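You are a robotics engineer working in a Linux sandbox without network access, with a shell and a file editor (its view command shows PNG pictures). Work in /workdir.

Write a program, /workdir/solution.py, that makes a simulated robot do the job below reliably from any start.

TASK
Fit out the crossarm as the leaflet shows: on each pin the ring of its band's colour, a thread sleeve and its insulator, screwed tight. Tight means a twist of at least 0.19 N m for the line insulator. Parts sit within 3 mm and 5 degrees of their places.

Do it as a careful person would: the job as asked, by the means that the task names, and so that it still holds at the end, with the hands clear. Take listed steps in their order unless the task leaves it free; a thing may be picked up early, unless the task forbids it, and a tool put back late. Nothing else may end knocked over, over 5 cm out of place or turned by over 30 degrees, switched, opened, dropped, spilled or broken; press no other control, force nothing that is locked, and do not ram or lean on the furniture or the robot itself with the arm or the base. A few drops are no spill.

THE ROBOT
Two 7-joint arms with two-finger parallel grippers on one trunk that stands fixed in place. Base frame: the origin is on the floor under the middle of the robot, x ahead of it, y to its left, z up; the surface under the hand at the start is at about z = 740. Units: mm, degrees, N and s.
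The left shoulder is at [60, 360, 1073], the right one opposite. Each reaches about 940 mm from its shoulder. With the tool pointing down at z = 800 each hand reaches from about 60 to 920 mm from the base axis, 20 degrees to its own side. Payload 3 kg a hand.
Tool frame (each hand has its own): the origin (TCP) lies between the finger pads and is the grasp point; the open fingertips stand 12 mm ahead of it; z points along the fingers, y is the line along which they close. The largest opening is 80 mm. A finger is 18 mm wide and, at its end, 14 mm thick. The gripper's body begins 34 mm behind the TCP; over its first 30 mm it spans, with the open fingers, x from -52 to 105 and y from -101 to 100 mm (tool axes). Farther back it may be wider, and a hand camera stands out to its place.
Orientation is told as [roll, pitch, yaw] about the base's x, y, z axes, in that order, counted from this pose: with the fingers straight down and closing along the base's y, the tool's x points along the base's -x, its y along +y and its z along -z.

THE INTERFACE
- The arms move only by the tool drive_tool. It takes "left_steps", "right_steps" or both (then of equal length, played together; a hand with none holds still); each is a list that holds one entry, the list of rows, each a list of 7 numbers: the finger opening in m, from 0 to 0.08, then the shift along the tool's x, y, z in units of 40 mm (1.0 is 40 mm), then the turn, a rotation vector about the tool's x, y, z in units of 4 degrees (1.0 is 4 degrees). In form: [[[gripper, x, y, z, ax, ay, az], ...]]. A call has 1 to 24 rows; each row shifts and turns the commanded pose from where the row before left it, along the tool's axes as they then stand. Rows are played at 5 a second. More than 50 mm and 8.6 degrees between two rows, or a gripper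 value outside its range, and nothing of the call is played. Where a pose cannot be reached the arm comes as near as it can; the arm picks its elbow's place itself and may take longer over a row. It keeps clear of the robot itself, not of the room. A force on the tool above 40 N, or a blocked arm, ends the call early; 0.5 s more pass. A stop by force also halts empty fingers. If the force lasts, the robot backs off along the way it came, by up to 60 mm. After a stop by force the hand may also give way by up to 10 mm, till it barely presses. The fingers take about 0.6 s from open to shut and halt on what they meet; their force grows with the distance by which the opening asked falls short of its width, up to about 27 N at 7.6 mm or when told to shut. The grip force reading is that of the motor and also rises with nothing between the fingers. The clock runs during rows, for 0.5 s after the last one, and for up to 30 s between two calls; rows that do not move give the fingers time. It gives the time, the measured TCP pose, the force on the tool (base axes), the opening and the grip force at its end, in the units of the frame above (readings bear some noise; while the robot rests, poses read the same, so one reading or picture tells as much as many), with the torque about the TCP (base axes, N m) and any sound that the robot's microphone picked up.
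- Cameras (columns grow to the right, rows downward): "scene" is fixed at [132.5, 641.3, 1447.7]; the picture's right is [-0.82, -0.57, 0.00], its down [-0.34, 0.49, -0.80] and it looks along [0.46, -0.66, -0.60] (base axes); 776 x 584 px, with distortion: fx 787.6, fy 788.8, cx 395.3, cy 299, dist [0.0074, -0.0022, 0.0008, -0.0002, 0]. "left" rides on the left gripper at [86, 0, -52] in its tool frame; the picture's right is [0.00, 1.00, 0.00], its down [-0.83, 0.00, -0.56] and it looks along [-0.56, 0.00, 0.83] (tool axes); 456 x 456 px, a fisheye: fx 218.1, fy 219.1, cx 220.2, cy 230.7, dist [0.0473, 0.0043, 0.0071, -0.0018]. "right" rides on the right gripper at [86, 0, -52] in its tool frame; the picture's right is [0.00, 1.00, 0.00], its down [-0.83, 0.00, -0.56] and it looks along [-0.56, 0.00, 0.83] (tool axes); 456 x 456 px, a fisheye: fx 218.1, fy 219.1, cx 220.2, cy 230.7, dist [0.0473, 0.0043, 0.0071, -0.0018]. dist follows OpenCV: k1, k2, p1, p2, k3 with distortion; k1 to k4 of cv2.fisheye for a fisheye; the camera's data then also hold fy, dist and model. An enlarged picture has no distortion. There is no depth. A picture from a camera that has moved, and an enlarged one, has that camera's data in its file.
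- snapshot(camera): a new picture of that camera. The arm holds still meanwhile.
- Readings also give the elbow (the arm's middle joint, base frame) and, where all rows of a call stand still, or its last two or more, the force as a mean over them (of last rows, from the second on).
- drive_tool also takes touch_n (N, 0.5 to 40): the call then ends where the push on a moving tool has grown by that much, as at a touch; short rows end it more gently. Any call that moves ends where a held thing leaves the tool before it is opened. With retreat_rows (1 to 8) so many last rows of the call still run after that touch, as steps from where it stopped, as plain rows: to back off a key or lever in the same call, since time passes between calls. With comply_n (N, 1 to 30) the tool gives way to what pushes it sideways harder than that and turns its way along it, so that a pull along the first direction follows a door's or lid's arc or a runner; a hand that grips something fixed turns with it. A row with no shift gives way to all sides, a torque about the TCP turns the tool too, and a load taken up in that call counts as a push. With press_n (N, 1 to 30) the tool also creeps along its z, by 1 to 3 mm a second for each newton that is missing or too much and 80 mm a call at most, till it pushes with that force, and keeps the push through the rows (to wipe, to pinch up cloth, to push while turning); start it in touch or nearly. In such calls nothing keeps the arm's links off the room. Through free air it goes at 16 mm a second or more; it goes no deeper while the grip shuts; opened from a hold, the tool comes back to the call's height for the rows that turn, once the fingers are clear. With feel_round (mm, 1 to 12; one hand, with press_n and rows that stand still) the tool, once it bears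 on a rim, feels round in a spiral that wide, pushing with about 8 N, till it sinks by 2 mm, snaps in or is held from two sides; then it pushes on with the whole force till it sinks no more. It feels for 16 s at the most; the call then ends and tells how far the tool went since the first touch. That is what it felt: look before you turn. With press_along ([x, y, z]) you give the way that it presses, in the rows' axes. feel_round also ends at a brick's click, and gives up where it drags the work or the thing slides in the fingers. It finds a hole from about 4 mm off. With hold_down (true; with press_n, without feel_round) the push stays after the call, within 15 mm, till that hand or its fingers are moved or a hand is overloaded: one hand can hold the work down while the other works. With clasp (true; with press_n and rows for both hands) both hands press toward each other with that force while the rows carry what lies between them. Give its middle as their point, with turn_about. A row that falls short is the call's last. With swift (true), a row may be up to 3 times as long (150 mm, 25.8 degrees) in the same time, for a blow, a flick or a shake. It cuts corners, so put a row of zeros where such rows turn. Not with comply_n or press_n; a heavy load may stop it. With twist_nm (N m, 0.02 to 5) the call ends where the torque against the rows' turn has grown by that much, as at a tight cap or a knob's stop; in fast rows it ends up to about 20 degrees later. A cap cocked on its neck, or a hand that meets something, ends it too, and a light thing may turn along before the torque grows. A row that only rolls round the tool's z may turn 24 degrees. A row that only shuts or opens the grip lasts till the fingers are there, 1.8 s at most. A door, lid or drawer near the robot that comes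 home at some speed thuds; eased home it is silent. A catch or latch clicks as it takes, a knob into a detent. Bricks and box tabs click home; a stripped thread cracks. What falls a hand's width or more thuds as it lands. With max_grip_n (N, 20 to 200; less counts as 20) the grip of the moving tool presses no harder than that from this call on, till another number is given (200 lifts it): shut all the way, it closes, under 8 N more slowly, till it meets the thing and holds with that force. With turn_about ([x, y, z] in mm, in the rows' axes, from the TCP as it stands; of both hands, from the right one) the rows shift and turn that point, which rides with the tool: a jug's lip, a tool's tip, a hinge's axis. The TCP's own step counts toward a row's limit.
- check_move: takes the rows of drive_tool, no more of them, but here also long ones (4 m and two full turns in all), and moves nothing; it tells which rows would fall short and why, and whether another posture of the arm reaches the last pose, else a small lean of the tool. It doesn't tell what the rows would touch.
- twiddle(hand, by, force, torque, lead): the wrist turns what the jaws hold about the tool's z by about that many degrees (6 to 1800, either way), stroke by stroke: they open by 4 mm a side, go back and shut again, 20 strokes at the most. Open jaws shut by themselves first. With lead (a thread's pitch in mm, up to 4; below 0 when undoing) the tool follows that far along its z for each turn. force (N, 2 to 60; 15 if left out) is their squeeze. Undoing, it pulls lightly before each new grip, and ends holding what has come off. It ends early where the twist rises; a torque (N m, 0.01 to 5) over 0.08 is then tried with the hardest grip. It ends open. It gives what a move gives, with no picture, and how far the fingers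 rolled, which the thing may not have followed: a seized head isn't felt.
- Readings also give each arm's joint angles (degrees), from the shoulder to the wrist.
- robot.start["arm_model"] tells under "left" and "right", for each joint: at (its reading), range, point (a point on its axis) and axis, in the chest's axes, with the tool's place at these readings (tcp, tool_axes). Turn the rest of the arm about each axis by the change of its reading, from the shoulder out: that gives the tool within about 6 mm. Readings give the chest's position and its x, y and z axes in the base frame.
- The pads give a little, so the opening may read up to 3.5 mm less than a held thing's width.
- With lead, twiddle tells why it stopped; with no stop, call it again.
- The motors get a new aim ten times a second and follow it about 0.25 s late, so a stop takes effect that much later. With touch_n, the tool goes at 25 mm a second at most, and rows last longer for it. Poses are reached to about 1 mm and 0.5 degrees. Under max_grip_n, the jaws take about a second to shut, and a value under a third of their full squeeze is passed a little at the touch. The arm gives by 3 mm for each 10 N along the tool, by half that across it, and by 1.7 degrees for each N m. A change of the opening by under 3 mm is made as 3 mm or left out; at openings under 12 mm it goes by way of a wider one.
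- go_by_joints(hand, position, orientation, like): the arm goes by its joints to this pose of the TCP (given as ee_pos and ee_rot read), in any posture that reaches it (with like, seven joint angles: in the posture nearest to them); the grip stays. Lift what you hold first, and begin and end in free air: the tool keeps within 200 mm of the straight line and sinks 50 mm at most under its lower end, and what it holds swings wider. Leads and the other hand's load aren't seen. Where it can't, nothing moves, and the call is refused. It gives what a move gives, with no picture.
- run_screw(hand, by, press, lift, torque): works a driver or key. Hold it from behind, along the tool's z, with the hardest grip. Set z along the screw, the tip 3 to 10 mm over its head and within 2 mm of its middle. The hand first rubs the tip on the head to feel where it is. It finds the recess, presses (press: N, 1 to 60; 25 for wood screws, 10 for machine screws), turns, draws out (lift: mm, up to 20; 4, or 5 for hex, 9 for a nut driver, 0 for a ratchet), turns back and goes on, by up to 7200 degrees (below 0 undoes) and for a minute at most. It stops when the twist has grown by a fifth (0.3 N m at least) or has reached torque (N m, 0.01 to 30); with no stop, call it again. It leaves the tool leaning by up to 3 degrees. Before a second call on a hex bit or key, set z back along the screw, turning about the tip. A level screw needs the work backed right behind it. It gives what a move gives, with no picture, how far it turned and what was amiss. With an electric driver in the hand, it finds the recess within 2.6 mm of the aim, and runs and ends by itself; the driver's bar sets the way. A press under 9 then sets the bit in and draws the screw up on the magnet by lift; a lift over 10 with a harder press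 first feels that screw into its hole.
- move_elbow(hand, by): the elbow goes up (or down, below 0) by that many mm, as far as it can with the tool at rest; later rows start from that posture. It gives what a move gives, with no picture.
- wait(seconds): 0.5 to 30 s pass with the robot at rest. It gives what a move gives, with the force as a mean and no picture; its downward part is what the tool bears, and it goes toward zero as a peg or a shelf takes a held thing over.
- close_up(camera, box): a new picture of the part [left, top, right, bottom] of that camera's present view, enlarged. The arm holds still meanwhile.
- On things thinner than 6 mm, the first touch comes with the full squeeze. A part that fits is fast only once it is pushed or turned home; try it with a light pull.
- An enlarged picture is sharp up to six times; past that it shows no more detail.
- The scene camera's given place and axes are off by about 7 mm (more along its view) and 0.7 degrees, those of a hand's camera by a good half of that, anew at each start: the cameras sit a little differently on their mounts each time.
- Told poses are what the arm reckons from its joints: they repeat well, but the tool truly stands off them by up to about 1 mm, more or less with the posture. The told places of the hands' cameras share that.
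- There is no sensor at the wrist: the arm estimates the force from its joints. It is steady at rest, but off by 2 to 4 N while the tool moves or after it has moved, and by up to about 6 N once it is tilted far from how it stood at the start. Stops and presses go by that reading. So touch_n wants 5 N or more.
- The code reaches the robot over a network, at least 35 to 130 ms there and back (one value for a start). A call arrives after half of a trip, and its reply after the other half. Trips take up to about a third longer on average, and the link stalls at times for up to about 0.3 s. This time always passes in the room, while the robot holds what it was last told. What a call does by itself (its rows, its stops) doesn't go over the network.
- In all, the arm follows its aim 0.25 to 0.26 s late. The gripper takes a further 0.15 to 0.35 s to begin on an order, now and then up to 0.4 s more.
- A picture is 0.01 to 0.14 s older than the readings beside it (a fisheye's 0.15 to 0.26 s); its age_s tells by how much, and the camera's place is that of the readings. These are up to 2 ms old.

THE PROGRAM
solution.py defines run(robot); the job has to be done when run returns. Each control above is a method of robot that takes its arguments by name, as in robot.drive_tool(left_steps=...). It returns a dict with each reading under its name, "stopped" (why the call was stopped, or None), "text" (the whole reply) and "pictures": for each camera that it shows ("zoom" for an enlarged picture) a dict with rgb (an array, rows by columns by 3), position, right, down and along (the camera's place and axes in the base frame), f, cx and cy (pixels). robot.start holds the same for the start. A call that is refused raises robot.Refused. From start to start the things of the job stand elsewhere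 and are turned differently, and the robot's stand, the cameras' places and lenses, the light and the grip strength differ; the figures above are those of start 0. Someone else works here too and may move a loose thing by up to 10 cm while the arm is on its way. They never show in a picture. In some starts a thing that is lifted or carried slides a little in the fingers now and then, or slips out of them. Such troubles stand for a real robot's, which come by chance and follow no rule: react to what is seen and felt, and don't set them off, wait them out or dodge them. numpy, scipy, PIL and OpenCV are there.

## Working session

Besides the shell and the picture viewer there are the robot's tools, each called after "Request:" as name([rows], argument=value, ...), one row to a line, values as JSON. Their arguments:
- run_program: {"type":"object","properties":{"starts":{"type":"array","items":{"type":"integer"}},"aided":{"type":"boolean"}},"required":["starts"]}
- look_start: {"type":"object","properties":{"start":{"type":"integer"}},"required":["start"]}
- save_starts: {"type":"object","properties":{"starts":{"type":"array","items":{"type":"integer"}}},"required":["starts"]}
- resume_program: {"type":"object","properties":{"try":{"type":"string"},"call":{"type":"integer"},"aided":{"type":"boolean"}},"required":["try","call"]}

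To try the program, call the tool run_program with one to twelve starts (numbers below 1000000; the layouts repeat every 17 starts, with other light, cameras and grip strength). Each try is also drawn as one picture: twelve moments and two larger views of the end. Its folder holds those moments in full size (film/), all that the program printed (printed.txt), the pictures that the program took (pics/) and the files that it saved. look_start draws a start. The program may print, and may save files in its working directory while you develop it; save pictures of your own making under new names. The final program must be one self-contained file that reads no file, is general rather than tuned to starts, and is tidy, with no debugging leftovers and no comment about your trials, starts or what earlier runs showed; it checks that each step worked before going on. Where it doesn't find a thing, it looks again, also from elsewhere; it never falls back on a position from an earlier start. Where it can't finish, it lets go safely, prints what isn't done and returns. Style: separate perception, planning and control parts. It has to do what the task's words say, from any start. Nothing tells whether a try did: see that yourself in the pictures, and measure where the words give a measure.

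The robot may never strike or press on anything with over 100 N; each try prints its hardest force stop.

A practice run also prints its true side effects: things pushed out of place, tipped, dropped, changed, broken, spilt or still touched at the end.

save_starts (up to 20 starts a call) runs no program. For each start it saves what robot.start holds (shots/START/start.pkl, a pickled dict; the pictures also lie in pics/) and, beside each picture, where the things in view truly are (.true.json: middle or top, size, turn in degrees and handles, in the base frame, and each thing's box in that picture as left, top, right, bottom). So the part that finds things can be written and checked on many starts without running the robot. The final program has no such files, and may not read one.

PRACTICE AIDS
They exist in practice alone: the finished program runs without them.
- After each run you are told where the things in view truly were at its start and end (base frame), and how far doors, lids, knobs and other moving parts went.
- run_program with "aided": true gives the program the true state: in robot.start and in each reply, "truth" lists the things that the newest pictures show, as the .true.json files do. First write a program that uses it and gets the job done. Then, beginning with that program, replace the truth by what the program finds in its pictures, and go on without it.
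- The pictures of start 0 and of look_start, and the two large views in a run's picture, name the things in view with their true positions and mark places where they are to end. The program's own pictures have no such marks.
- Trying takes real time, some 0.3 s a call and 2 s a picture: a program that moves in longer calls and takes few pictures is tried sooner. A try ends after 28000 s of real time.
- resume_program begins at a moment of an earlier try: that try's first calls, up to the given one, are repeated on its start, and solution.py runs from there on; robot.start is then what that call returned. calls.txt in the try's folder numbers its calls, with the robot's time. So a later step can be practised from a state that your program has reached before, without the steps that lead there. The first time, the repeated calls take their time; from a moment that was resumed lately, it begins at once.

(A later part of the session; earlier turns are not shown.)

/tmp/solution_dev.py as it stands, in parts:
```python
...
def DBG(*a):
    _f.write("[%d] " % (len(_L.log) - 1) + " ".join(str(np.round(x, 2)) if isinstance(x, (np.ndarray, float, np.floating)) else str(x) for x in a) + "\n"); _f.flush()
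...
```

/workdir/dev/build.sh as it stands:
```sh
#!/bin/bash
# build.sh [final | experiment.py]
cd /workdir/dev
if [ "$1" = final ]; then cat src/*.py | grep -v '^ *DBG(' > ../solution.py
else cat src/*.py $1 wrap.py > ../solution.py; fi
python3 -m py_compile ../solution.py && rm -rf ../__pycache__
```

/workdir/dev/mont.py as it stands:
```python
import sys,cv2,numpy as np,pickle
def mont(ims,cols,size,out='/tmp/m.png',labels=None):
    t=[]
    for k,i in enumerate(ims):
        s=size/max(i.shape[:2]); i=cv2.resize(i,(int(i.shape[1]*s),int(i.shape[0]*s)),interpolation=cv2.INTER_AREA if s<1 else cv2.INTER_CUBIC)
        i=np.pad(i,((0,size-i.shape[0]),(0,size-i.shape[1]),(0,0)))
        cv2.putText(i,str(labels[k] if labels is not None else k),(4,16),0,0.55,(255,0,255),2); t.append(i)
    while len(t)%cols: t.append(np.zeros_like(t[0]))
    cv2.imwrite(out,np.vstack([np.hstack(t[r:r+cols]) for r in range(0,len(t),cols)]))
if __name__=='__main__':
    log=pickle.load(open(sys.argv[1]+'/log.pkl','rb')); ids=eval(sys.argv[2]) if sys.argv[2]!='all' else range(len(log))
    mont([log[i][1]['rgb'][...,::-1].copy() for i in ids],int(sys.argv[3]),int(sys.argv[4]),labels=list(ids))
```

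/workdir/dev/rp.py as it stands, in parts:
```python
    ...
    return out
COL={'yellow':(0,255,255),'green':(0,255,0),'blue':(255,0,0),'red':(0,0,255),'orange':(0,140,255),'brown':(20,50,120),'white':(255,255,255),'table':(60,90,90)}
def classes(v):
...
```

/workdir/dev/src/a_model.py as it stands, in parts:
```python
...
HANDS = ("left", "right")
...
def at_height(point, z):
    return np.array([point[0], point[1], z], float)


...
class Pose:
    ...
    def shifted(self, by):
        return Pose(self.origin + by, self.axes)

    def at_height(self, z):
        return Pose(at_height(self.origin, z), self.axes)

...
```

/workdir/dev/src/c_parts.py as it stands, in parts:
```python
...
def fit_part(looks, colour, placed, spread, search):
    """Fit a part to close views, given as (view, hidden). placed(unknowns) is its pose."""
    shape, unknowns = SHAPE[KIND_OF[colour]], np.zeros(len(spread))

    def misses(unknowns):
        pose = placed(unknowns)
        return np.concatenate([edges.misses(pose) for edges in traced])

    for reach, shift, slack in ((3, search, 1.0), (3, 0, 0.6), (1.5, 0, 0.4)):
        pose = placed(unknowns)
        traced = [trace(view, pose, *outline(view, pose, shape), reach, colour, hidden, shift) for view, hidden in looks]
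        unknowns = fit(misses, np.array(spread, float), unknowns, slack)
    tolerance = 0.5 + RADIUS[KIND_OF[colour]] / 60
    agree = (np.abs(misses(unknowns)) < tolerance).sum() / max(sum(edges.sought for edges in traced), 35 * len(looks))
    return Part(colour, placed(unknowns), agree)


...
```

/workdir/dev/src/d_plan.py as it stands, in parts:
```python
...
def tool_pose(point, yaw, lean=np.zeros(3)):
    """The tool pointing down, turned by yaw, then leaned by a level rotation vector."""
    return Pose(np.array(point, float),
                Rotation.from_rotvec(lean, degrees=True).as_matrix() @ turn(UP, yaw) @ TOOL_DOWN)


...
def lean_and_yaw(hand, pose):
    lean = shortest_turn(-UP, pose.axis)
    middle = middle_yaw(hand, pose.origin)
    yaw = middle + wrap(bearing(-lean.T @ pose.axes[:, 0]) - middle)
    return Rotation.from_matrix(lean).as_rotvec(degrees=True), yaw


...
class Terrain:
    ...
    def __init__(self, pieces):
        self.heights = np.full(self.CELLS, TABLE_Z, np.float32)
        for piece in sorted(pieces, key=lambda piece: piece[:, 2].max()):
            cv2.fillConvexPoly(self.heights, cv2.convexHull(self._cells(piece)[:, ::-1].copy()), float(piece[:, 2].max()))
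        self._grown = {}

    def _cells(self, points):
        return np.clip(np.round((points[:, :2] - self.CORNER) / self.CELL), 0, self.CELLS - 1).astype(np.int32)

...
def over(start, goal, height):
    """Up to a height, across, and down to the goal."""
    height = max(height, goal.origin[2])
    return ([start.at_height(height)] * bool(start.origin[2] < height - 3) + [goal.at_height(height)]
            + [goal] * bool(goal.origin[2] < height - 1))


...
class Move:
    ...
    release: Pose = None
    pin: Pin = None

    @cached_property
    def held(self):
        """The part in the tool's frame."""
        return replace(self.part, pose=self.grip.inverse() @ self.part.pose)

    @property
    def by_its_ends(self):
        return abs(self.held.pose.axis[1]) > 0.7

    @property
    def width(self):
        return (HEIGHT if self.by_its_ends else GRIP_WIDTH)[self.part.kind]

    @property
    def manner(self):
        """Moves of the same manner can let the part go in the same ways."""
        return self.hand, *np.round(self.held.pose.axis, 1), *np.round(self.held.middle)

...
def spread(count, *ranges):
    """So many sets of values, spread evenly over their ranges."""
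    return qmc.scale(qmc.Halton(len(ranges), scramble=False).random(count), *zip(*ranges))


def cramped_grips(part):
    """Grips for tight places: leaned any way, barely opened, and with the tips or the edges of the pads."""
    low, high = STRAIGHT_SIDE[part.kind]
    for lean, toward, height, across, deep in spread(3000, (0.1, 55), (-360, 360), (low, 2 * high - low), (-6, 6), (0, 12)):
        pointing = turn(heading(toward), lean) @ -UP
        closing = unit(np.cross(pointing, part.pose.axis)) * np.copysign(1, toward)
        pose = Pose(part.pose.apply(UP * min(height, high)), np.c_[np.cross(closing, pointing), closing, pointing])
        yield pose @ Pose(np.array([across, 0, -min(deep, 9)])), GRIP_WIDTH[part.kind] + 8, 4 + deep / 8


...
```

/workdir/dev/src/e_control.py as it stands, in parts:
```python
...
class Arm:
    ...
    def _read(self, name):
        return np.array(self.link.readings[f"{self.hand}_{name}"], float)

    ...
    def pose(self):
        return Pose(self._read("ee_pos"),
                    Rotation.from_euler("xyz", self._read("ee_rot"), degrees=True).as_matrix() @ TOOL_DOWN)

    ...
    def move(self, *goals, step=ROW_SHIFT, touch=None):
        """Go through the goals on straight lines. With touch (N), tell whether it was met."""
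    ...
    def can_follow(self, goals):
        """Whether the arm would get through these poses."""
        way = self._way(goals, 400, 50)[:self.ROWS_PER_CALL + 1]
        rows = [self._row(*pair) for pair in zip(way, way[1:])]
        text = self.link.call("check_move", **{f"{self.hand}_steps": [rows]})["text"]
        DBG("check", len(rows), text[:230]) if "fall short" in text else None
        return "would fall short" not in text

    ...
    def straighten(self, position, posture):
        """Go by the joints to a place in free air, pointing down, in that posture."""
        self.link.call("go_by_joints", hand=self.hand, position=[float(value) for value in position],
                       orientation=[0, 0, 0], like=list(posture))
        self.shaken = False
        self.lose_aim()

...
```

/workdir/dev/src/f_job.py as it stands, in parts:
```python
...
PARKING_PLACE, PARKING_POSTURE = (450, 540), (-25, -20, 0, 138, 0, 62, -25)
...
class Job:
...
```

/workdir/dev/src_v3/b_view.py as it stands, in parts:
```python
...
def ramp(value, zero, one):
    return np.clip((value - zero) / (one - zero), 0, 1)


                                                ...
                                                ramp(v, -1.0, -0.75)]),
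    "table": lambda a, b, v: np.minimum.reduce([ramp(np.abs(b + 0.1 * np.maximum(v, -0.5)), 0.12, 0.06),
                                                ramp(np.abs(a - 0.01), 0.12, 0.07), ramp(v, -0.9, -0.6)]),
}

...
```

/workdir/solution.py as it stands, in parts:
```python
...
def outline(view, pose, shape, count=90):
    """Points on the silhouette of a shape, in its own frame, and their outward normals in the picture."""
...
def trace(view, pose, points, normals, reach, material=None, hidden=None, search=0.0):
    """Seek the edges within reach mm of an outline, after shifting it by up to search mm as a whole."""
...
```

```bash
cd /workdir/dev; python3 - <<'E'
def sub(f,a,b):
    s=open(f).read(); assert a in s,(f,a); open(f,'w').write(s.replace(a,b))
sub('src/b_view.py','''    "table": lambda a, b, v: np.minimum.reduce([ramp(np.abs(b + 0.1 * np.maximum(v, -0.5)), 0.12, 0.06),
                                                ramp(np.abs(a - 0.01), 0.12, 0.07), ramp(v, -0.9, -0.6)]),
''','')
sub('rp.py',",'table':(60,90,90)","")
sub('src/e_control.py','''    @property
    def force(self):
        return self._read("contact_force")

''','')
open('wrap.py','a').write('Arm.force = property(lambda s: s._read("contact_force"))\n')
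open('src/c_parts.py','a').write('\n\n')
sub('src/c_parts.py','''        traced = [trace(view, pose, *outline(view, pose, shape), reach, colour, hidden, shift) for view, hidden in looks]
''','''        traced = [trace(view, pose, *outline(view, pose, shape), reach, colour, hidden, shift)
                  for view, hidden in looks]
''')
sub('src/d_plan.py','''            cv2.fillConvexPoly(self.heights, cv2.convexHull(self._cells(piece)[:, ::-1].copy()), float(piece[:, 2].max()))
''','''            footprint = cv2.convexHull(self._cells(piece)[:, ::-1].copy())
            cv2.fillConvexPoly(self.heights, footprint, float(piece[:, 2].max()))
''')
sub('src/d_plan.py','''    for lean, toward, height, across, deep in spread(3000, (0.1, 55), (-360, 360), (low, 2 * high - low), (-6, 6), (0, 12)):
''','''    ranges = (0.1, 55), (-360, 360), (low, 2 * high - low), (-6, 6), (0, 12)
    for lean, toward, height, across, deep in spread(3000, *ranges):
''')
E
./build.sh final; awk 'length>120 {print FILENAME": "FNR": "length}' ../solution.py; rm -rf src_v4; cp -r src src_v4; cp ../solution.py final_v1.py
```

```text
(no output)
```

Request:
run_program(starts=[100,101,102,103,104,105,106,107,108,109])

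```text
start 100: the program ran to its end; ended at 941 s after 362 calls; force stops 0; side effects: none; picture: runs/043_start100/film.png
truly, at the start (base frame, mm): phase ring middle [536.0, 34.0, 748.0], turned -81.0 degrees; thread sleeve middle [464.0, 65.0, 755.0], turned 87.0 degrees; phase ring middle [448.0, 225.0, 748.0], turned 50.0 degrees; thread sleeve middle [545.0, 122.0, 755.0], turned 51.0 degrees; phase ring middle [541.0, -79.0, 748.0], turned 31.0 degrees; thread sleeve middle [489.0, -252.0, 755.0], turned -137.0 degrees; phase ring middle [684.0, 28.0, 748.0], turned -1.0 degrees; thread sleeve middle [514.0, -137.0, 755.0], turned -5.0 degrees; line insulator middle [691.0, 338.0, 782.0], turned 145.0 degrees; line insulator middle [749.0, -87.0, 782.0], turned 105.0 degrees; line insulator middle [740.0, -294.0, 782.0], turned -37.0 degrees; line insulator middle [720.0, 112.0, 782.0], turned -79.0 degrees
truly, at the end (base frame, mm): phase ring middle [620.0, 319.0, 806.0], turned -133.0 degrees; phase ring middle [620.0, 120.0, 806.0], turned 26.0 degrees; phase ring middle [620.0, -79.0, 806.0], turned 87.0 degrees; line insulator middle [620.0, 320.0, 866.0], turned 125.0 degrees; line insulator middle [620.0, 120.0, 866.0], turned 167.0 degrees; line insulator middle [620.0, -80.0, 866.0], turned -5.0 degrees; line insulator middle [620.0, -280.0, 866.0], turned -154.0 degrees
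setback: the fingers did not get the sleeve
done

start 101: the program ran to its end; ended at 922 s after 348 calls; force stops 1, the hardest at 40 N; side effects: none; picture: runs/043_start101/film.png
truly, at the start (base frame, mm): phase ring middle [484.0, -84.0, 748.0], turned 90.0 degrees; thread sleeve middle [710.0, -44.0, 755.0], turned 179.0 degrees; phase ring middle [510.0, 87.0, 748.0], turned -153.0 degrees; thread sleeve middle [682.0, 12.0, 755.0], turned 22.0 degrees; phase ring middle [414.0, 112.0, 748.0], turned 62.0 degrees; thread sleeve middle [455.0, -198.0, 755.0], turned 39.0 degrees; phase ring middle [611.0, -85.0, 748.0], turned 22.0 degrees; thread sleeve middle [665.0, -376.0, 755.0], turned 95.0 degrees; line insulator middle [678.0, 361.0, 782.0], turned 96.0 degrees; line insulator middle [686.0, -241.0, 782.0], turned -149.0 degrees; line insulator middle [339.0, -196.0, 782.0], turned -71.0 degrees; line insulator middle [773.0, 251.0, 782.0], turned -175.0 degrees
truly, at the end (base frame, mm): phase ring middle [571.0, 270.0, 806.0], turned -153.0 degrees; phase ring middle [569.0, 70.0, 806.0], turned 139.0 degrees; phase ring middle [570.0, -130.0, 806.0], turned 73.0 degrees; phase ring middle [570.0, -330.0, 806.0], turned 65.0 degrees; line insulator middle [570.0, 270.0, 866.0], turned 73.0 degrees; line insulator middle [570.0, -130.0, 866.0], turned -134.0 degrees; line insulator middle [570.0, 70.0, 866.0], turned -36.0 degrees; line insulator middle [570.0, -330.0, 866.0], turned 110.0 degrees
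done

start 102: the program ran to its end; ended at 947 s after 351 calls; force stops 0; side effects: none; picture: runs/043_start102/film.png
truly, at the start (base frame, mm): phase ring middle [652.0, -66.0, 748.0], turned -134.0 degrees; thread sleeve middle [633.0, 15.0, 755.0], turned 92.0 degrees; phase ring middle [404.0, 84.0, 748.0], turned 161.0 degrees; thread sleeve middle [528.0, -49.0, 755.0], turned 104.0 degrees; phase ring middle [474.0, 169.0, 748.0], turned 162.0 degrees; thread sleeve middle [453.0, -148.0, 755.0], turned -146.0 degrees; phase ring middle [704.0, -376.0, 748.0], turned 51.0 degrees; thread sleeve middle [537.0, 73.0, 755.0], turned -6.0 degrees; line insulator middle [710.0, 307.0, 782.0], turned -7.0 degrees; line insulator middle [690.0, -166.0, 782.0], turned -138.0 degrees; line insulator middle [422.0, -250.0, 782.0], turned 165.0 degrees; line insulator middle [690.0, 190.0, 782.0], turned -119.0 degrees
truly, at the end (base frame, mm): phase ring middle [570.0, 271.0, 806.0], turned -178.0 degrees; phase ring middle [570.0, 70.0, 806.0], turned -176.0 degrees; thread sleeve middle [570.0, -131.0, 867.0], turned -180.0 degrees; phase ring middle [571.0, -130.0, 806.0], turned 91.0 degrees; thread sleeve middle [570.0, -330.0, 867.0], turned -129.0 degrees; phase ring middle [571.0, -330.0, 806.0], turned 57.0 degrees; line insulator middle [570.0, 270.0, 866.0], turned -16.0 degrees; line insulator middle [570.0, 70.0, 866.0], turned -101.0 degrees; line insulator middle [570.0, -130.0, 866.0], turned -170.0 degrees; line insulator middle [570.0, -330.0, 866.0], turned -148.0 degrees
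done

start 103: the program ran to its end; ended at 819 s after 339 calls; force stops 0; side effects: none; picture: runs/043_start103/film.png
truly, at the start (base frame, mm): phase ring middle [414.0, 56.0, 748.0], turned -143.0 degrees; thread sleeve middle [679.0, 300.0, 755.0], turned 117.0 degrees; phase ring middle [616.0, 105.0, 748.0], turned 43.0 degrees; thread sleeve middle [499.0, 249.0, 755.0], turned 26.0 degrees; phase ring middle [481.0, 123.0, 748.0], turned 13.0 degrees; thread sleeve middle [508.0, 59.0, 755.0], turned 160.0 degrees; phase ring middle [625.0, 174.0, 748.0], turned 148.0 degrees; thread sleeve middle [688.0, 9.0, 755.0], turned 19.0 degrees; line insulator middle [835.0, 462.0, 782.0], turned -115.0 degrees; line insulator middle [369.0, -96.0, 782.0], turned 11.0 degrees; line insulator middle [764.0, -237.0, 782.0], turned 164.0 degrees; line insulator middle [358.0, 339.0, 782.0], turned -13.0 degrees
truly, at the end (base frame, mm): phase ring middle [570.0, 20.0, 806.0], turned -50.0 degrees; phase ring middle [570.0, -180.0, 806.0], turned 1.0 degrees; thread sleeve middle [570.0, -180.0, 867.0], turned 45.0 degrees; line insulator middle [570.0, 420.0, 866.0], turned -132.0 degrees; line insulator middle [570.0, 220.0, 866.0], turned 57.0 degrees; line insulator middle [570.0, 20.0, 866.0], turned -171.0 degrees; line insulator middle [455.0, 359.0, 782.0], turned -10.0 degrees
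setback: stopped in row 7 (left hand): the held thing left the tool
setback: the fingers did not get the insulator
setback: the right arm fell short by 842 mm and 100 degrees
setback: the right arm fell short by 886 mm and 105 degrees
setback: the right arm fell short by 886 mm and 105 degrees
setback: the right arm fell short by 886 mm and 105 degrees
setback: the right arm fell short by 886 mm and 105 degrees
setback: the right arm fell short by 886 mm and 105 degrees
setback: the right arm fell short by 886 mm and 105 degrees
setback: the right arm fell short by 886 mm and 105 degrees
setback: the right arm fell short by 886 mm and 105 degrees
setback: the right arm fell short by 886 mm and 105 degrees
setback: the right arm fell short by 886 mm and 105 degrees
setback: the right arm fell short by 886 mm and 105 degrees
setback: the right arm fell short by 886 mm and 105 degrees
setback: the right arm fell short by 886 mm and 105 degrees
not done: the insulator on the blue pin

start 104: the program ran to its end; ended at 914 s after 353 calls; force stops 0; side effects: none; picture: runs/043_start104/film.png
truly, at the start (base frame, mm): phase ring middle [661.0, -56.0, 748.0], turned 98.0 degrees; thread sleeve middle [524.0, 67.0, 755.0], turned 136.0 degrees; phase ring middle [531.0, 255.0, 748.0], turned -116.0 degrees; thread sleeve middle [766.0, 120.0, 755.0], turned -22.0 degrees; phase ring middle [558.0, 4.0, 748.0], turned 48.0 degrees; thread sleeve middle [679.0, 123.0, 755.0], turned -124.0 degrees; phase ring middle [713.0, -348.0, 748.0], turned 101.0 degrees; thread sleeve middle [708.0, 67.0, 755.0], turned 99.0 degrees; line insulator middle [764.0, 382.0, 782.0], turned 63.0 degrees; line insulator middle [717.0, -200.0, 782.0], turned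 174.0 degrees; line insulator middle [578.0, -383.0, 782.0], turned 73.0 degrees; line insulator middle [728.0, 224.0, 782.0], turned -102.0 degrees; leaflet middle [914.0, 20.0, 873.0], turned -90.0 degrees
truly, at the end (base frame, mm): phase ring middle [620.0, 320.0, 806.0], turned 47.0 degrees; phase ring middle [619.0, 120.0, 806.0], turned 180.0 degrees; phase ring middle [620.0, -80.0, 806.0], turned 123.0 degrees; phase ring middle [620.0, -280.0, 806.0], turned 21.0 degrees; line insulator middle [620.0, 320.0, 866.0], turned 67.0 degrees; line insulator middle [620.0, 120.0, 866.0], turned -162.0 degrees; line insulator middle [620.0, -80.0, 866.0], turned 98.0 degrees; line insulator middle [620.0, -280.0, 866.0], turned -128.0 degrees
done

start 105: the program ran to its end; ended at 960 s after 349 calls; force stops 0; side effects: none; picture: runs/043_start105/film.png
truly, at the start (base frame, mm): phase ring middle [349.0, -50.0, 748.0], turned 82.0 degrees; thread sleeve middle [653.0, -2.0, 755.0], turned 82.0 degrees; phase ring middle [525.0, 51.0, 748.0], turned -30.0 degrees; thread sleeve middle [639.0, 80.0, 755.0], turned -18.0 degrees; phase ring middle [467.0, 117.0, 748.0], turned -26.0 degrees; thread sleeve middle [417.0, -34.0, 755.0], turned -6.0 degrees; phase ring middle [472.0, -34.0, 748.0], turned 144.0 degrees; thread sleeve middle [483.0, -141.0, 755.0], turned 44.0 degrees; line insulator middle [662.0, 443.0, 782.0], turned -108.0 degrees; line insulator middle [687.0, -107.0, 782.0], turned -86.0 degrees; line insulator middle [687.0, -317.0, 782.0], turned -90.0 degrees; line insulator middle [695.0, 294.0, 782.0], turned 92.0 degrees; leaflet middle [852.0, 17.0, 873.0], turned -88.0 degrees
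truly, at the end (base frame, mm): phase ring middle [571.0, 170.0, 806.0], turned -96.0 degrees; phase ring middle [570.0, -30.0, 806.0], turned -98.0 degrees; line insulator middle [570.0, 370.0, 866.0], turned -134.0 degrees; line insulator middle [570.0, 170.0, 866.0], turned -23.0 degrees; line insulator middle [570.0, -30.0, 866.0], turned -77.0 degrees; line insulator middle [570.0, -230.0, 866.0], turned 32.0 degrees
done

start 106: the program ran to its end; ended at 906 s after 351 calls; force stops 0; side effects: none; picture: runs/043_start106/film.png
truly, at the start (base frame, mm): phase ring middle [550.0, 173.0, 748.0], turned -147.0 degrees; thread sleeve middle [485.0, 146.0, 755.0], turned 34.0 degrees; phase ring middle [460.0, 299.0, 748.0], turned -108.0 degrees; thread sleeve middle [517.0, 265.0, 755.0], turned 111.0 degrees; phase ring middle [532.0, 67.0, 748.0], turned 14.0 degrees; thread sleeve middle [767.0, 288.0, 755.0], turned -77.0 degrees; phase ring middle [771.0, 138.0, 748.0], turned -3.0 degrees; thread sleeve middle [701.0, 82.0, 755.0], turned 24.0 degrees; line insulator middle [796.0, 502.0, 782.0], turned 12.0 degrees; line insulator middle [715.0, -44.0, 782.0], turned -74.0 degrees; line insulator middle [433.0, -34.0, 782.0], turned -127.0 degrees; line insulator middle [567.0, 489.0, 782.0], turned -127.0 degrees
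truly, at the end (base frame, mm): phase ring middle [619.0, 419.0, 806.0], turned 177.0 degrees; phase ring middle [620.0, 220.0, 806.0], turned -107.0 degrees; phase ring middle [621.0, 20.0, 806.0], turned -47.0 degrees; phase ring middle [620.0, -180.0, 806.0], turned -65.0 degrees; line insulator middle [620.0, 420.0, 866.0], turned 11.0 degrees; line insulator middle [620.0, 20.0, 866.0], turned -81.0 degrees; line insulator middle [620.0, 220.0, 866.0], turned -95.0 degrees; line insulator middle [620.0, -180.0, 866.0], turned 24.0 degrees
done

start 107: the program ran to its end; ended at 866 s after 313 calls; force stops 0; side effects: none; picture: runs/043_start107/film.png
truly, at the start (base frame, mm): phase ring middle [451.0, -108.0, 748.0], turned 54.0 degrees; thread sleeve middle [751.0, 102.0, 755.0], turned 1.0 degrees; phase ring middle [815.0, 24.0, 748.0], turned 102.0 degrees; thread sleeve middle [621.0, 190.0, 755.0], turned -50.0 degrees; phase ring middle [549.0, -79.0, 748.0], turned 7.0 degrees; thread sleeve middle [540.0, -460.0, 755.0], turned 164.0 degrees; phase ring middle [504.0, -287.0, 748.0], turned 36.0 degrees; thread sleeve middle [610.0, -88.0, 755.0], turned 102.0 degrees; line insulator middle [829.0, 255.0, 782.0], turned -149.0 degrees; line insulator middle [783.0, -304.0, 782.0], turned -109.0 degrees; line insulator middle [646.0, -568.0, 782.0], turned -35.0 degrees; line insulator middle [733.0, -146.0, 782.0], turned -53.0 degrees
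truly, at the end (base frame, mm): phase ring middle [670.0, 169.0, 806.0], turned 72.0 degrees; thread sleeve middle [670.0, -30.0, 867.0], turned -73.0 degrees; phase ring middle [670.0, -30.0, 806.0], turned 162.0 degrees; thread sleeve middle [670.0, 170.0, 867.0], turned -95.0 degrees; phase ring middle [670.0, -231.0, 806.0], turned 46.0 degrees; thread sleeve middle [670.0, -431.0, 867.0], turned -180.0 degrees; phase ring middle [670.0, -431.0, 806.0], turned 21.0 degrees; thread sleeve middle [670.0, -230.0, 867.0], turned 162.0 degrees; line insulator middle [670.0, 170.0, 866.0], turned -165.0 degrees; line insulator middle [670.0, -30.0, 866.0], turned -68.0 degrees; line insulator middle [670.0, -230.0, 866.0], turned -7.0 degrees; line insulator middle [670.0, -430.0, 866.0], turned -8.0 degrees
done

start 108: the program ran to its end; ended at 982 s after 468 calls; force stops 1, the hardest at 40 N; side effects: none; picture: runs/043_start108/film.png
truly, at the start (base frame, mm): phase ring middle [461.0, 228.0, 748.0], turned -36.0 degrees; thread sleeve middle [527.0, -18.0, 755.0], turned 86.0 degrees; phase ring middle [735.0, 115.0, 748.0], turned -64.0 degrees; thread sleeve middle [497.0, 155.0, 755.0], turned -163.0 degrees; phase ring middle [715.0, -31.0, 748.0], turned 130.0 degrees; thread sleeve middle [671.0, 108.0, 755.0], turned 87.0 degrees; phase ring middle [577.0, 95.0, 748.0], turned 108.0 degrees; thread sleeve middle [465.0, -260.0, 755.0], turned -39.0 degrees; line insulator middle [727.0, 328.0, 782.0], turned -151.0 degrees; line insulator middle [737.0, -173.0, 782.0], turned -32.0 degrees; line insulator middle [751.0, -337.0, 782.0], turned 77.0 degrees; line insulator middle [736.0, 208.0, 782.0], turned -90.0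 degrees; leaflet middle [912.0, 9.0, 873.0], turned -89.0 degrees
truly, at the end (base frame, mm): phase ring middle [621.0, 320.0, 806.0], turned -33.0 degrees; phase ring middle [620.0, 120.0, 806.0], turned 2.0 degrees; phase ring middle [620.0, -80.0, 806.0], turned -151.0 degrees; phase ring middle [620.0, -280.0, 806.0], turned 146.0 degrees; thread sleeve middle [620.0, -280.0, 867.0], turned -40.0 degrees; line insulator middle [620.0, 320.0, 866.0], turned -147.0 degrees; line insulator middle [620.0, 120.0, 866.0], turned -8.0 degrees; line insulator middle [620.0, -80.0, 866.0], turned 103.0 degrees; line insulator middle [370.0, 1.0, 782.0], turned -117.0 degrees
setback: the hand met something on its way to the insulator
setback: stopped in row 5 (left hand): the held thing left the tool
setback: stopped in row 5 (left hand): the held thing left the tool
setback: no white insulator was found that can be taken
setback: no white insulator was found that can be taken
setback: what looked like the white insulator is something else
setback: what looked like the white insulator is something else
setback: what looked like the white insulator is something else
setback: what looked like the white insulator is something else
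setback: what looked like the white insulator is something else
setback: what looked like the white insulator is something else
not done: the insulator on the blue pin

start 109: the program ran to its end; ended at 893 s after 349 calls; force stops 0; side effects: none; picture: runs/043_start109/film.png
truly, at the start (base frame, mm): phase ring middle [476.0, 7.0, 748.0], turned -112.0 degrees; thread sleeve middle [668.0, 218.0, 755.0], turned -163.0 degrees; phase ring middle [709.0, 95.0, 748.0], turned -20.0 degrees; thread sleeve middle [437.0, 195.0, 755.0], turned -33.0 degrees; phase ring middle [552.0, 117.0, 748.0], turned 82.0 degrees; thread sleeve middle [749.0, -82.0, 755.0], turned 28.0 degrees; phase ring middle [544.0, -34.0, 748.0], turned 179.0 degrees; thread sleeve middle [600.0, -407.0, 755.0], turned 27.0 degrees; line insulator middle [686.0, 363.0, 782.0], turned 136.0 degrees; line insulator middle [486.0, -250.0, 782.0], turned -106.0 degrees; line insulator middle [752.0, -392.0, 782.0], turned 154.0 degrees; line insulator middle [755.0, 203.0, 782.0], turned 100.0 degrees; leaflet middle [914.0, -30.0, 873.0], turned -90.0 degrees
truly, at the end (base frame, mm): phase ring middle [620.0, 270.0, 806.0], turned -101.0 degrees; phase ring middle [620.0, 71.0, 806.0], turned 65.0 degrees; phase ring middle [620.0, -130.0, 806.0], turned 146.0 degrees; line insulator middle [620.0, 270.0, 866.0], turned 165.0 degrees; line insulator middle [620.0, 70.0, 866.0], turned -66.0 degrees; line insulator middle [620.0, -130.0, 866.0], turned 176.0 degrees; line insulator middle [620.0, -330.0, 866.0], turned 24.0 degrees
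done
```

```bash
cd /workdir/dev; ./build.sh; tail -45 ../runs/043_start103/calls.txt | tr '\n' ';'
```

```text
295 663.6 s drive_tool;296 665.8 s drive_tool;297 667.0 s drive_tool;298 667.8 s drive_tool;299 672.6 s drive_tool;300 676.2 s drive_tool;301 676.3 s close_up;302 679.4 s drive_tool;303 681.6 s drive_tool;304 682.6 s drive_tool;305 751.6 s twiddle;306 752.9 s drive_tool;307 776.4 s twiddle;308 777.7 s drive_tool;309 778.5 s drive_tool;310 779.7 s drive_tool;311 779.8 s close_up;312 784.9 s drive_tool;313 785.1 s check_move;314 790.3 s drive_tool;315 790.4 s snapshot;316 790.7 s close_up;317 791.5 s check_move;318 792.6 s drive_tool;319 795.4 s drive_tool;320 796.4 s drive_tool;321 797.8 s drive_tool;322 799.0 s drive_tool;323 801.0 s drive_tool;324 802.4 s drive_tool;325 802.5 s snapshot;326 804.1 s drive_tool;327 805.3 s drive_tool;328 806.5 s drive_tool;329 807.8 s drive_tool;330 809.0 s drive_tool;331 810.2 s drive_tool;332 811.4 s drive_tool;333 812.6 s drive_tool;334 813.9 s drive_tool;335 815.1 s drive_tool;336 816.3 s drive_tool;337 817.1 s drive_tool;338 817.9 s drive_tool;339 818.7 s drive_tool;
```

Request:
run_program(starts=[103,108], aided=true)

```text
start 103: the program ran to its end; ended at 1082 s after 408 calls; force stops 1, the hardest at 40 N; side effects: none; picture: runs/044_start103/film.png
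truly, at the start (base frame, mm): phase ring middle [414.0, 56.0, 748.0], turned -143.0 degrees; thread sleeve middle [679.0, 300.0, 755.0], turned 117.0 degrees; phase ring middle [616.0, 105.0, 748.0], turned 43.0 degrees; thread sleeve middle [499.0, 249.0, 755.0], turned 26.0 degrees; phase ring middle [481.0, 123.0, 748.0], turned 13.0 degrees; thread sleeve middle [508.0, 59.0, 755.0], turned 160.0 degrees; phase ring middle [625.0, 174.0, 748.0], turned 148.0 degrees; thread sleeve middle [688.0, 9.0, 755.0], turned 19.0 degrees; line insulator middle [835.0, 462.0, 782.0], turned -115.0 degrees; line insulator middle [369.0, -96.0, 782.0], turned 11.0 degrees; line insulator middle [764.0, -237.0, 782.0], turned 164.0 degrees; line insulator middle [358.0, 339.0, 782.0], turned -13.0 degrees
truly, at the end (base frame, mm): phase ring middle [571.0, 221.0, 806.0], turned -2.0 degrees; phase ring middle [571.0, 21.0, 806.0], turned -61.0 degrees; phase ring middle [570.0, -180.0, 806.0], turned 33.0 degrees; thread sleeve middle [571.0, -180.0, 867.0], turned 0.0 degrees; line insulator middle [570.0, 420.0, 866.0], turned -130.0 degrees; line insulator middle [570.0, 220.0, 866.0], turned 63.0 degrees; line insulator middle [570.0, 20.0, 866.0], turned -169.0 degrees; line insulator middle [570.0, -180.0, 866.0], turned -58.0 degrees
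setback: stopped in row 10 (left hand): the held thing left the tool
setback: stopped in row 5 (left hand): the held thing left the tool
done

start 108: the program ran to its end; ended at 879 s after 346 calls; force stops 0; side effects: none; picture: runs/044_start108/film.png
truly, at the start (base frame, mm): phase ring middle [461.0, 228.0, 748.0], turned -36.0 degrees; thread sleeve middle [527.0, -18.0, 755.0], turned 86.0 degrees; phase ring middle [735.0, 115.0, 748.0], turned -64.0 degrees; thread sleeve middle [497.0, 155.0, 755.0], turned -163.0 degrees; phase ring middle [715.0, -31.0, 748.0], turned 130.0 degrees; thread sleeve middle [671.0, 108.0, 755.0], turned 87.0 degrees; phase ring middle [577.0, 95.0, 748.0], turned 108.0 degrees; thread sleeve middle [465.0, -260.0, 755.0], turned -39.0 degrees; line insulator middle [727.0, 328.0, 782.0], turned -151.0 degrees; line insulator middle [737.0, -173.0, 782.0], turned -32.0 degrees; line insulator middle [751.0, -337.0, 782.0], turned 77.0 degrees; line insulator middle [736.0, 208.0, 782.0], turned -90.0 degrees; leaflet middle [912.0, 9.0, 873.0], turned -89.0 degrees
truly, at the end (base frame, mm): phase ring middle [620.0, 320.0, 806.0], turned -31.0 degrees; phase ring middle [620.0, 120.0, 806.0], turned -28.0 degrees; phase ring middle [619.0, -79.0, 806.0], turned -151.0 degrees; phase ring middle [620.0, -280.0, 806.0], turned 149.0 degrees; line insulator middle [620.0, 320.0, 866.0], turned -145.0 degrees; line insulator middle [620.0, 120.0, 866.0], turned -5.0 degrees; line insulator middle [620.0, -80.0, 866.0], turned 97.0 degrees; line insulator middle [620.0, -280.0, 866.0], turned 167.0 degrees
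done
```

View /workdir/runs/043_start103/film.png

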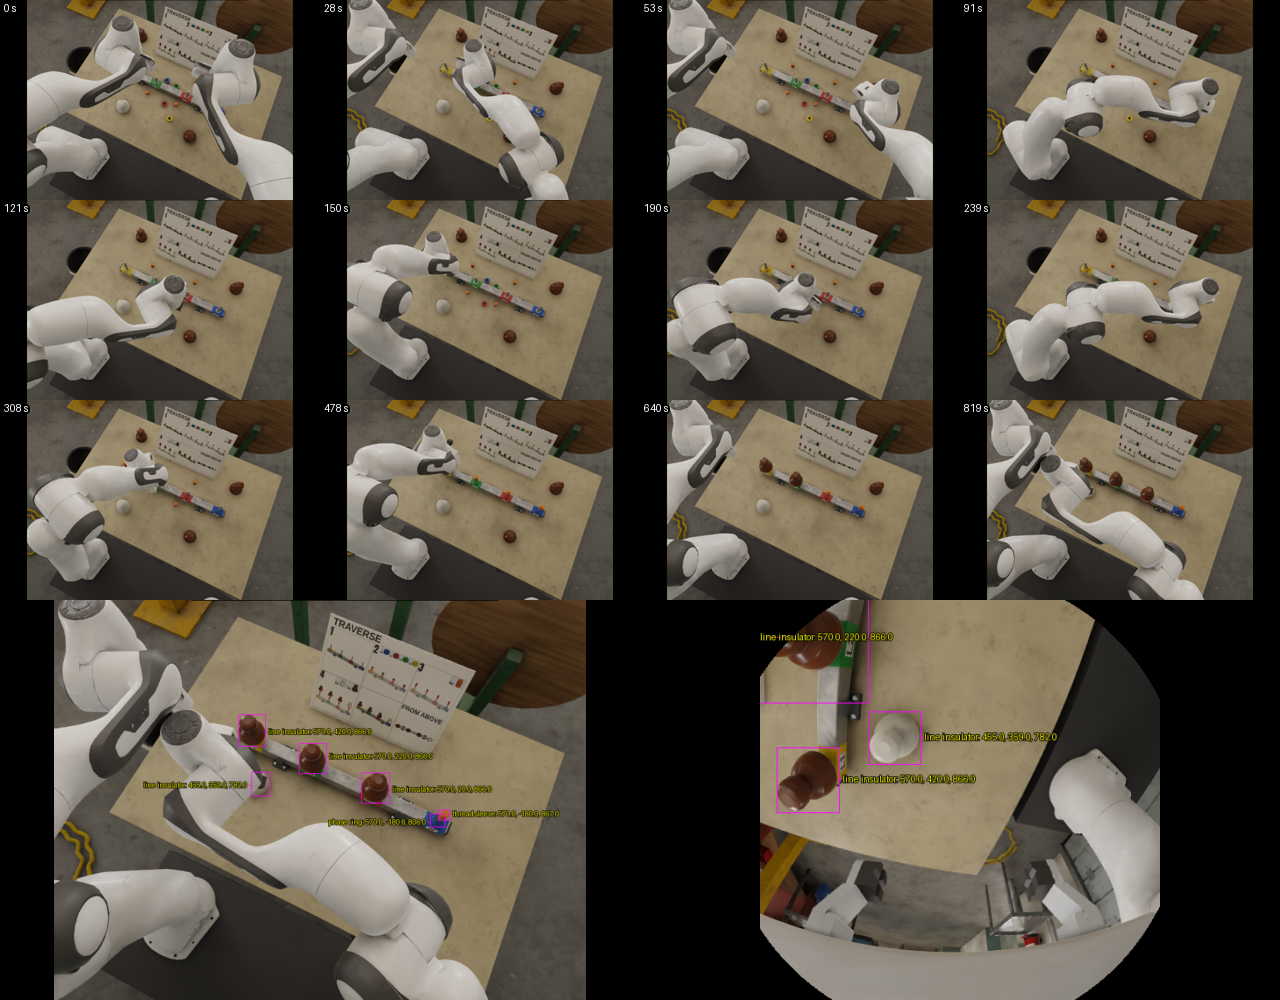

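```bash
cd /workdir/dev; cat > exp_near.py <<'E'

def run(robot):
    st = dict(robot.start); st["pictures"] = {h: robot.snapshot(camera=h)["pictures"][h] for h in HANDS}; robot.start = st
    job = Job(robot); arm = job.arms["right"]
    DBG(arm.pose.origin, arm.joints, lean_and_yaw("right", arm.pose)[1], job.arms["left"].pose.origin)
    place = tool_pose([450, -540, 1100], 0)
    DBG("over", arm.can_follow(over(arm.aim, place, 1100)))
    DBG("low", arm.can_follow([place.at_height(arm.aim.origin[2]), place]))
    DBG("slant", arm.can_follow([place]))
    DBG("aside", arm.can_follow([arm.aim.shifted([0, -150, 0]), arm.aim.shifted([0, -150, 90]), place]))
    try: arm.move(*over(arm.aim, place, 1100))
    except Trouble as t: DBG(t, robot.log[-1][2]["text"])
    DBG("aside", arm.can_follow([arm.aim.shifted([0, -150, 0]), arm.aim.shifted([0, -150, 90]), place]))
    arm.straighten(place.origin, PARKING_POSTURE)
    DBG(robot.log[-1][2]["text"])
E
./build.sh exp_near.py
```

```text
(no output)
```

Request:
resume_program(try="043_start103", call=324)

```text
start 103: the program ran to its end; ended at 807 s after 9 calls; force stops 0; side effects: none; picture: runs/045_start103/film.png
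truly, at the start (base frame, mm): phase ring middle [414.0, 56.0, 748.0], turned -143.0 degrees; thread sleeve middle [679.0, 300.0, 755.0], turned 117.0 degrees; phase ring middle [616.0, 105.0, 748.0], turned 43.0 degrees; thread sleeve middle [499.0, 249.0, 755.0], turned 26.0 degrees; phase ring middle [481.0, 123.0, 748.0], turned 13.0 degrees; thread sleeve middle [508.0, 59.0, 755.0], turned 160.0 degrees; phase ring middle [625.0, 174.0, 748.0], turned 148.0 degrees; thread sleeve middle [688.0, 9.0, 755.0], turned 19.0 degrees; line insulator middle [835.0, 462.0, 782.0], turned -115.0 degrees; line insulator middle [369.0, -96.0, 782.0], turned 11.0 degrees; line insulator middle [764.0, -237.0, 782.0], turned 164.0 degrees; line insulator middle [358.0, 339.0, 782.0], turned -13.0 degrees
truly, at the end (base frame, mm): phase ring middle [570.0, 221.0, 806.0], turned -10.0 degrees; phase ring middle [570.0, 20.0, 806.0], turned -50.0 degrees; phase ring middle [570.0, -180.0, 806.0], turned 1.0 degrees; thread sleeve middle [570.0, -180.0, 867.0], turned 45.0 degrees; line insulator middle [570.0, 420.0, 866.0], turned -132.0 degrees; line insulator middle [570.0, 220.0, 866.0], turned 57.0 degrees; line insulator middle [570.0, 20.0, 866.0], turned -171.0 degrees; line insulator middle [455.0, 359.0, 782.0], turned -10.0 degrees
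```

View /workdir/runs/043_start108/film.png

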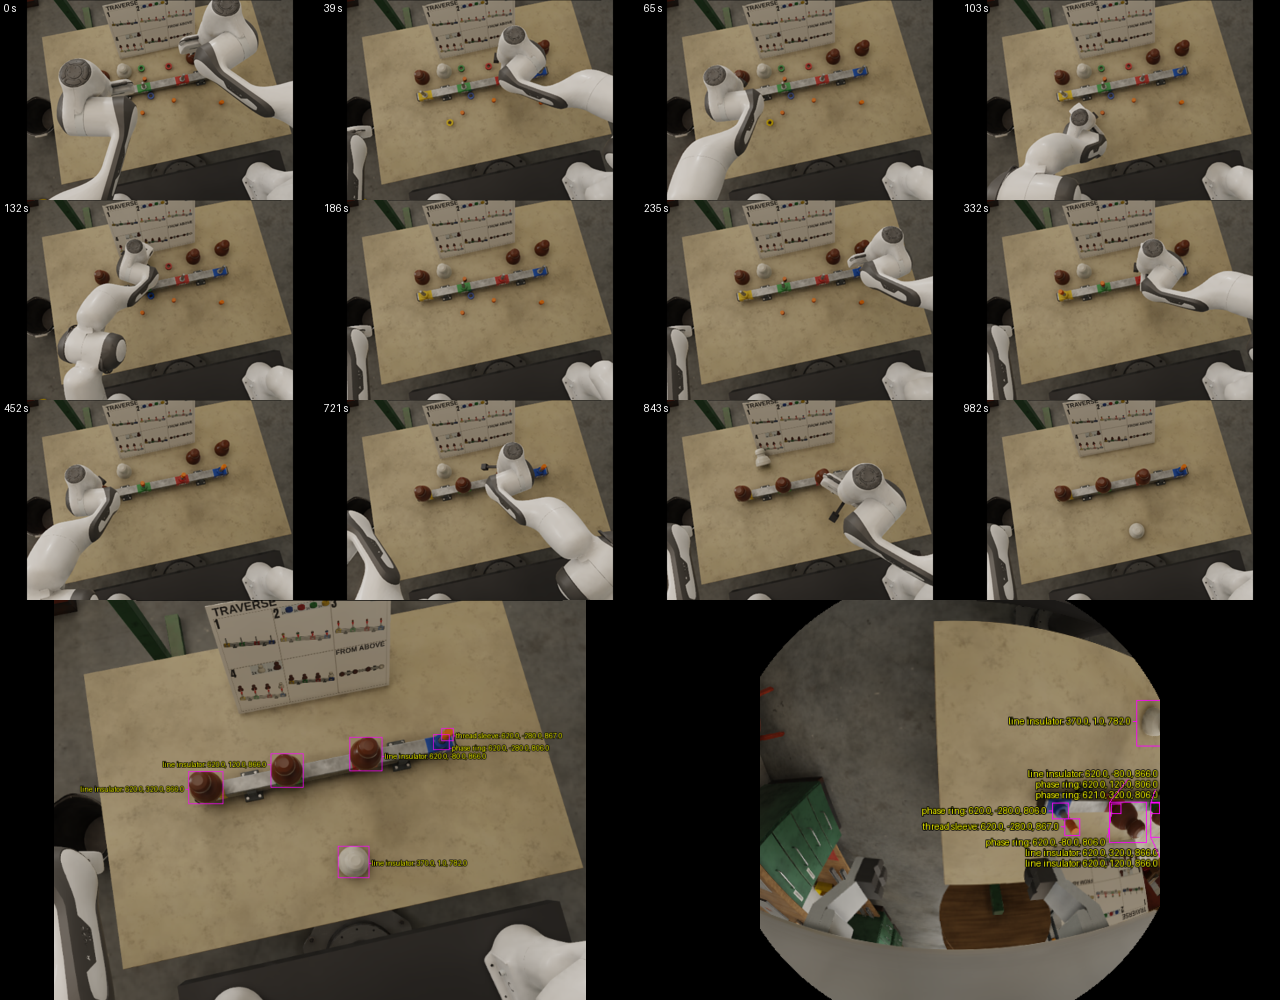

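```bash
cd /workdir/dev; cut -c1-250 ../runs/045_start103/debug.txt | grep -v "^left\|^right\|^chest"; sed -n '375,468p' ../runs/043_start108/calls.txt | awk '{printf "%s:%s ",$1,substr($4,1,5)}'; echo; ls ../runs/043_start108/pics/*.png | tail -24 | xargs -n1 basename | tr '\n' ' '; python3 - <<'E'
from mont import mont
import glob,cv2
fs=sorted(glob.glob('/workdir/runs/043_start108/pics/*.png'))[-24:]
mont([cv2.imread(f) for f in fs],6,228)
E
```

```text
[2] [ 357.7  338.4 1009.4] [ 52.   46.8  25.2  61.  -18.5  75.9 -30.6] 105.2 [ 449.8  539.8 1099.4]
[3] check 4 right hand would fall short: row 1 (row 1: the arm would meet the other arm; short by 74.0 mm and 0.0 degrees; another posture of the arm reaches the last pose)
[3] over False
[4] low True
[5] slant True
[6] aside True
[7] the right arm fell short by 842 mm and 100 degrees time_s: 804.1
[8] aside True
[9] time_s: 807.4
375:snaps 376:drive 377:snaps 378:drive 379:check 380:drive 381:snaps 382:close 383:check 384:drive 385:close 386:drive 387:snaps 388:check 389:drive 390:snaps 391:close 392:check 393:drive 394:close 395:drive 396:snaps 397:check 398:drive 399:snaps 400:close 401:check 402:drive 403:close 404:drive 405:snaps 406:check 407:drive 408:snaps 409:close 410:check 411:drive 412:close 413:drive 414:snaps 415:check 416:drive 417:snaps 418:close 419:check 420:drive 421:close 422:drive 423:snaps 424:check 425:drive 426:snaps 427:close 428:check 429:drive 430:close 431:drive 432:snaps 433:check 434:drive 435:snaps 436:close 437:check 438:drive 439:close 440:check 441:drive 442:drive 443:drive 444:drive 445:drive 446:drive 447:drive 448:check 449:drive 450:snaps 451:close 452:check 453:drive 454:close 455:check 456:drive 457:drive 458:drive 459:drive 460:drive 461:drive 462:close 463:drive 464:drive 465:drive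 466:drive 467:drive 468:drive 
445_left.png 448_left.png 449_zoom.png 452_zoom.png 454_left.png 458_left.png 459_zoom.png 462_zoom.png 464_left.png 467_left.png 468_zoom.png 471_zoom.png 473_left.png 476_left.png 477_zoom.png 480_zoom.png 482_left.png 485_left.png 486_zoom.png 489_zoom.png 501_left.png 502_zoom.png 505_zoom.png 513_zoom.png 
```

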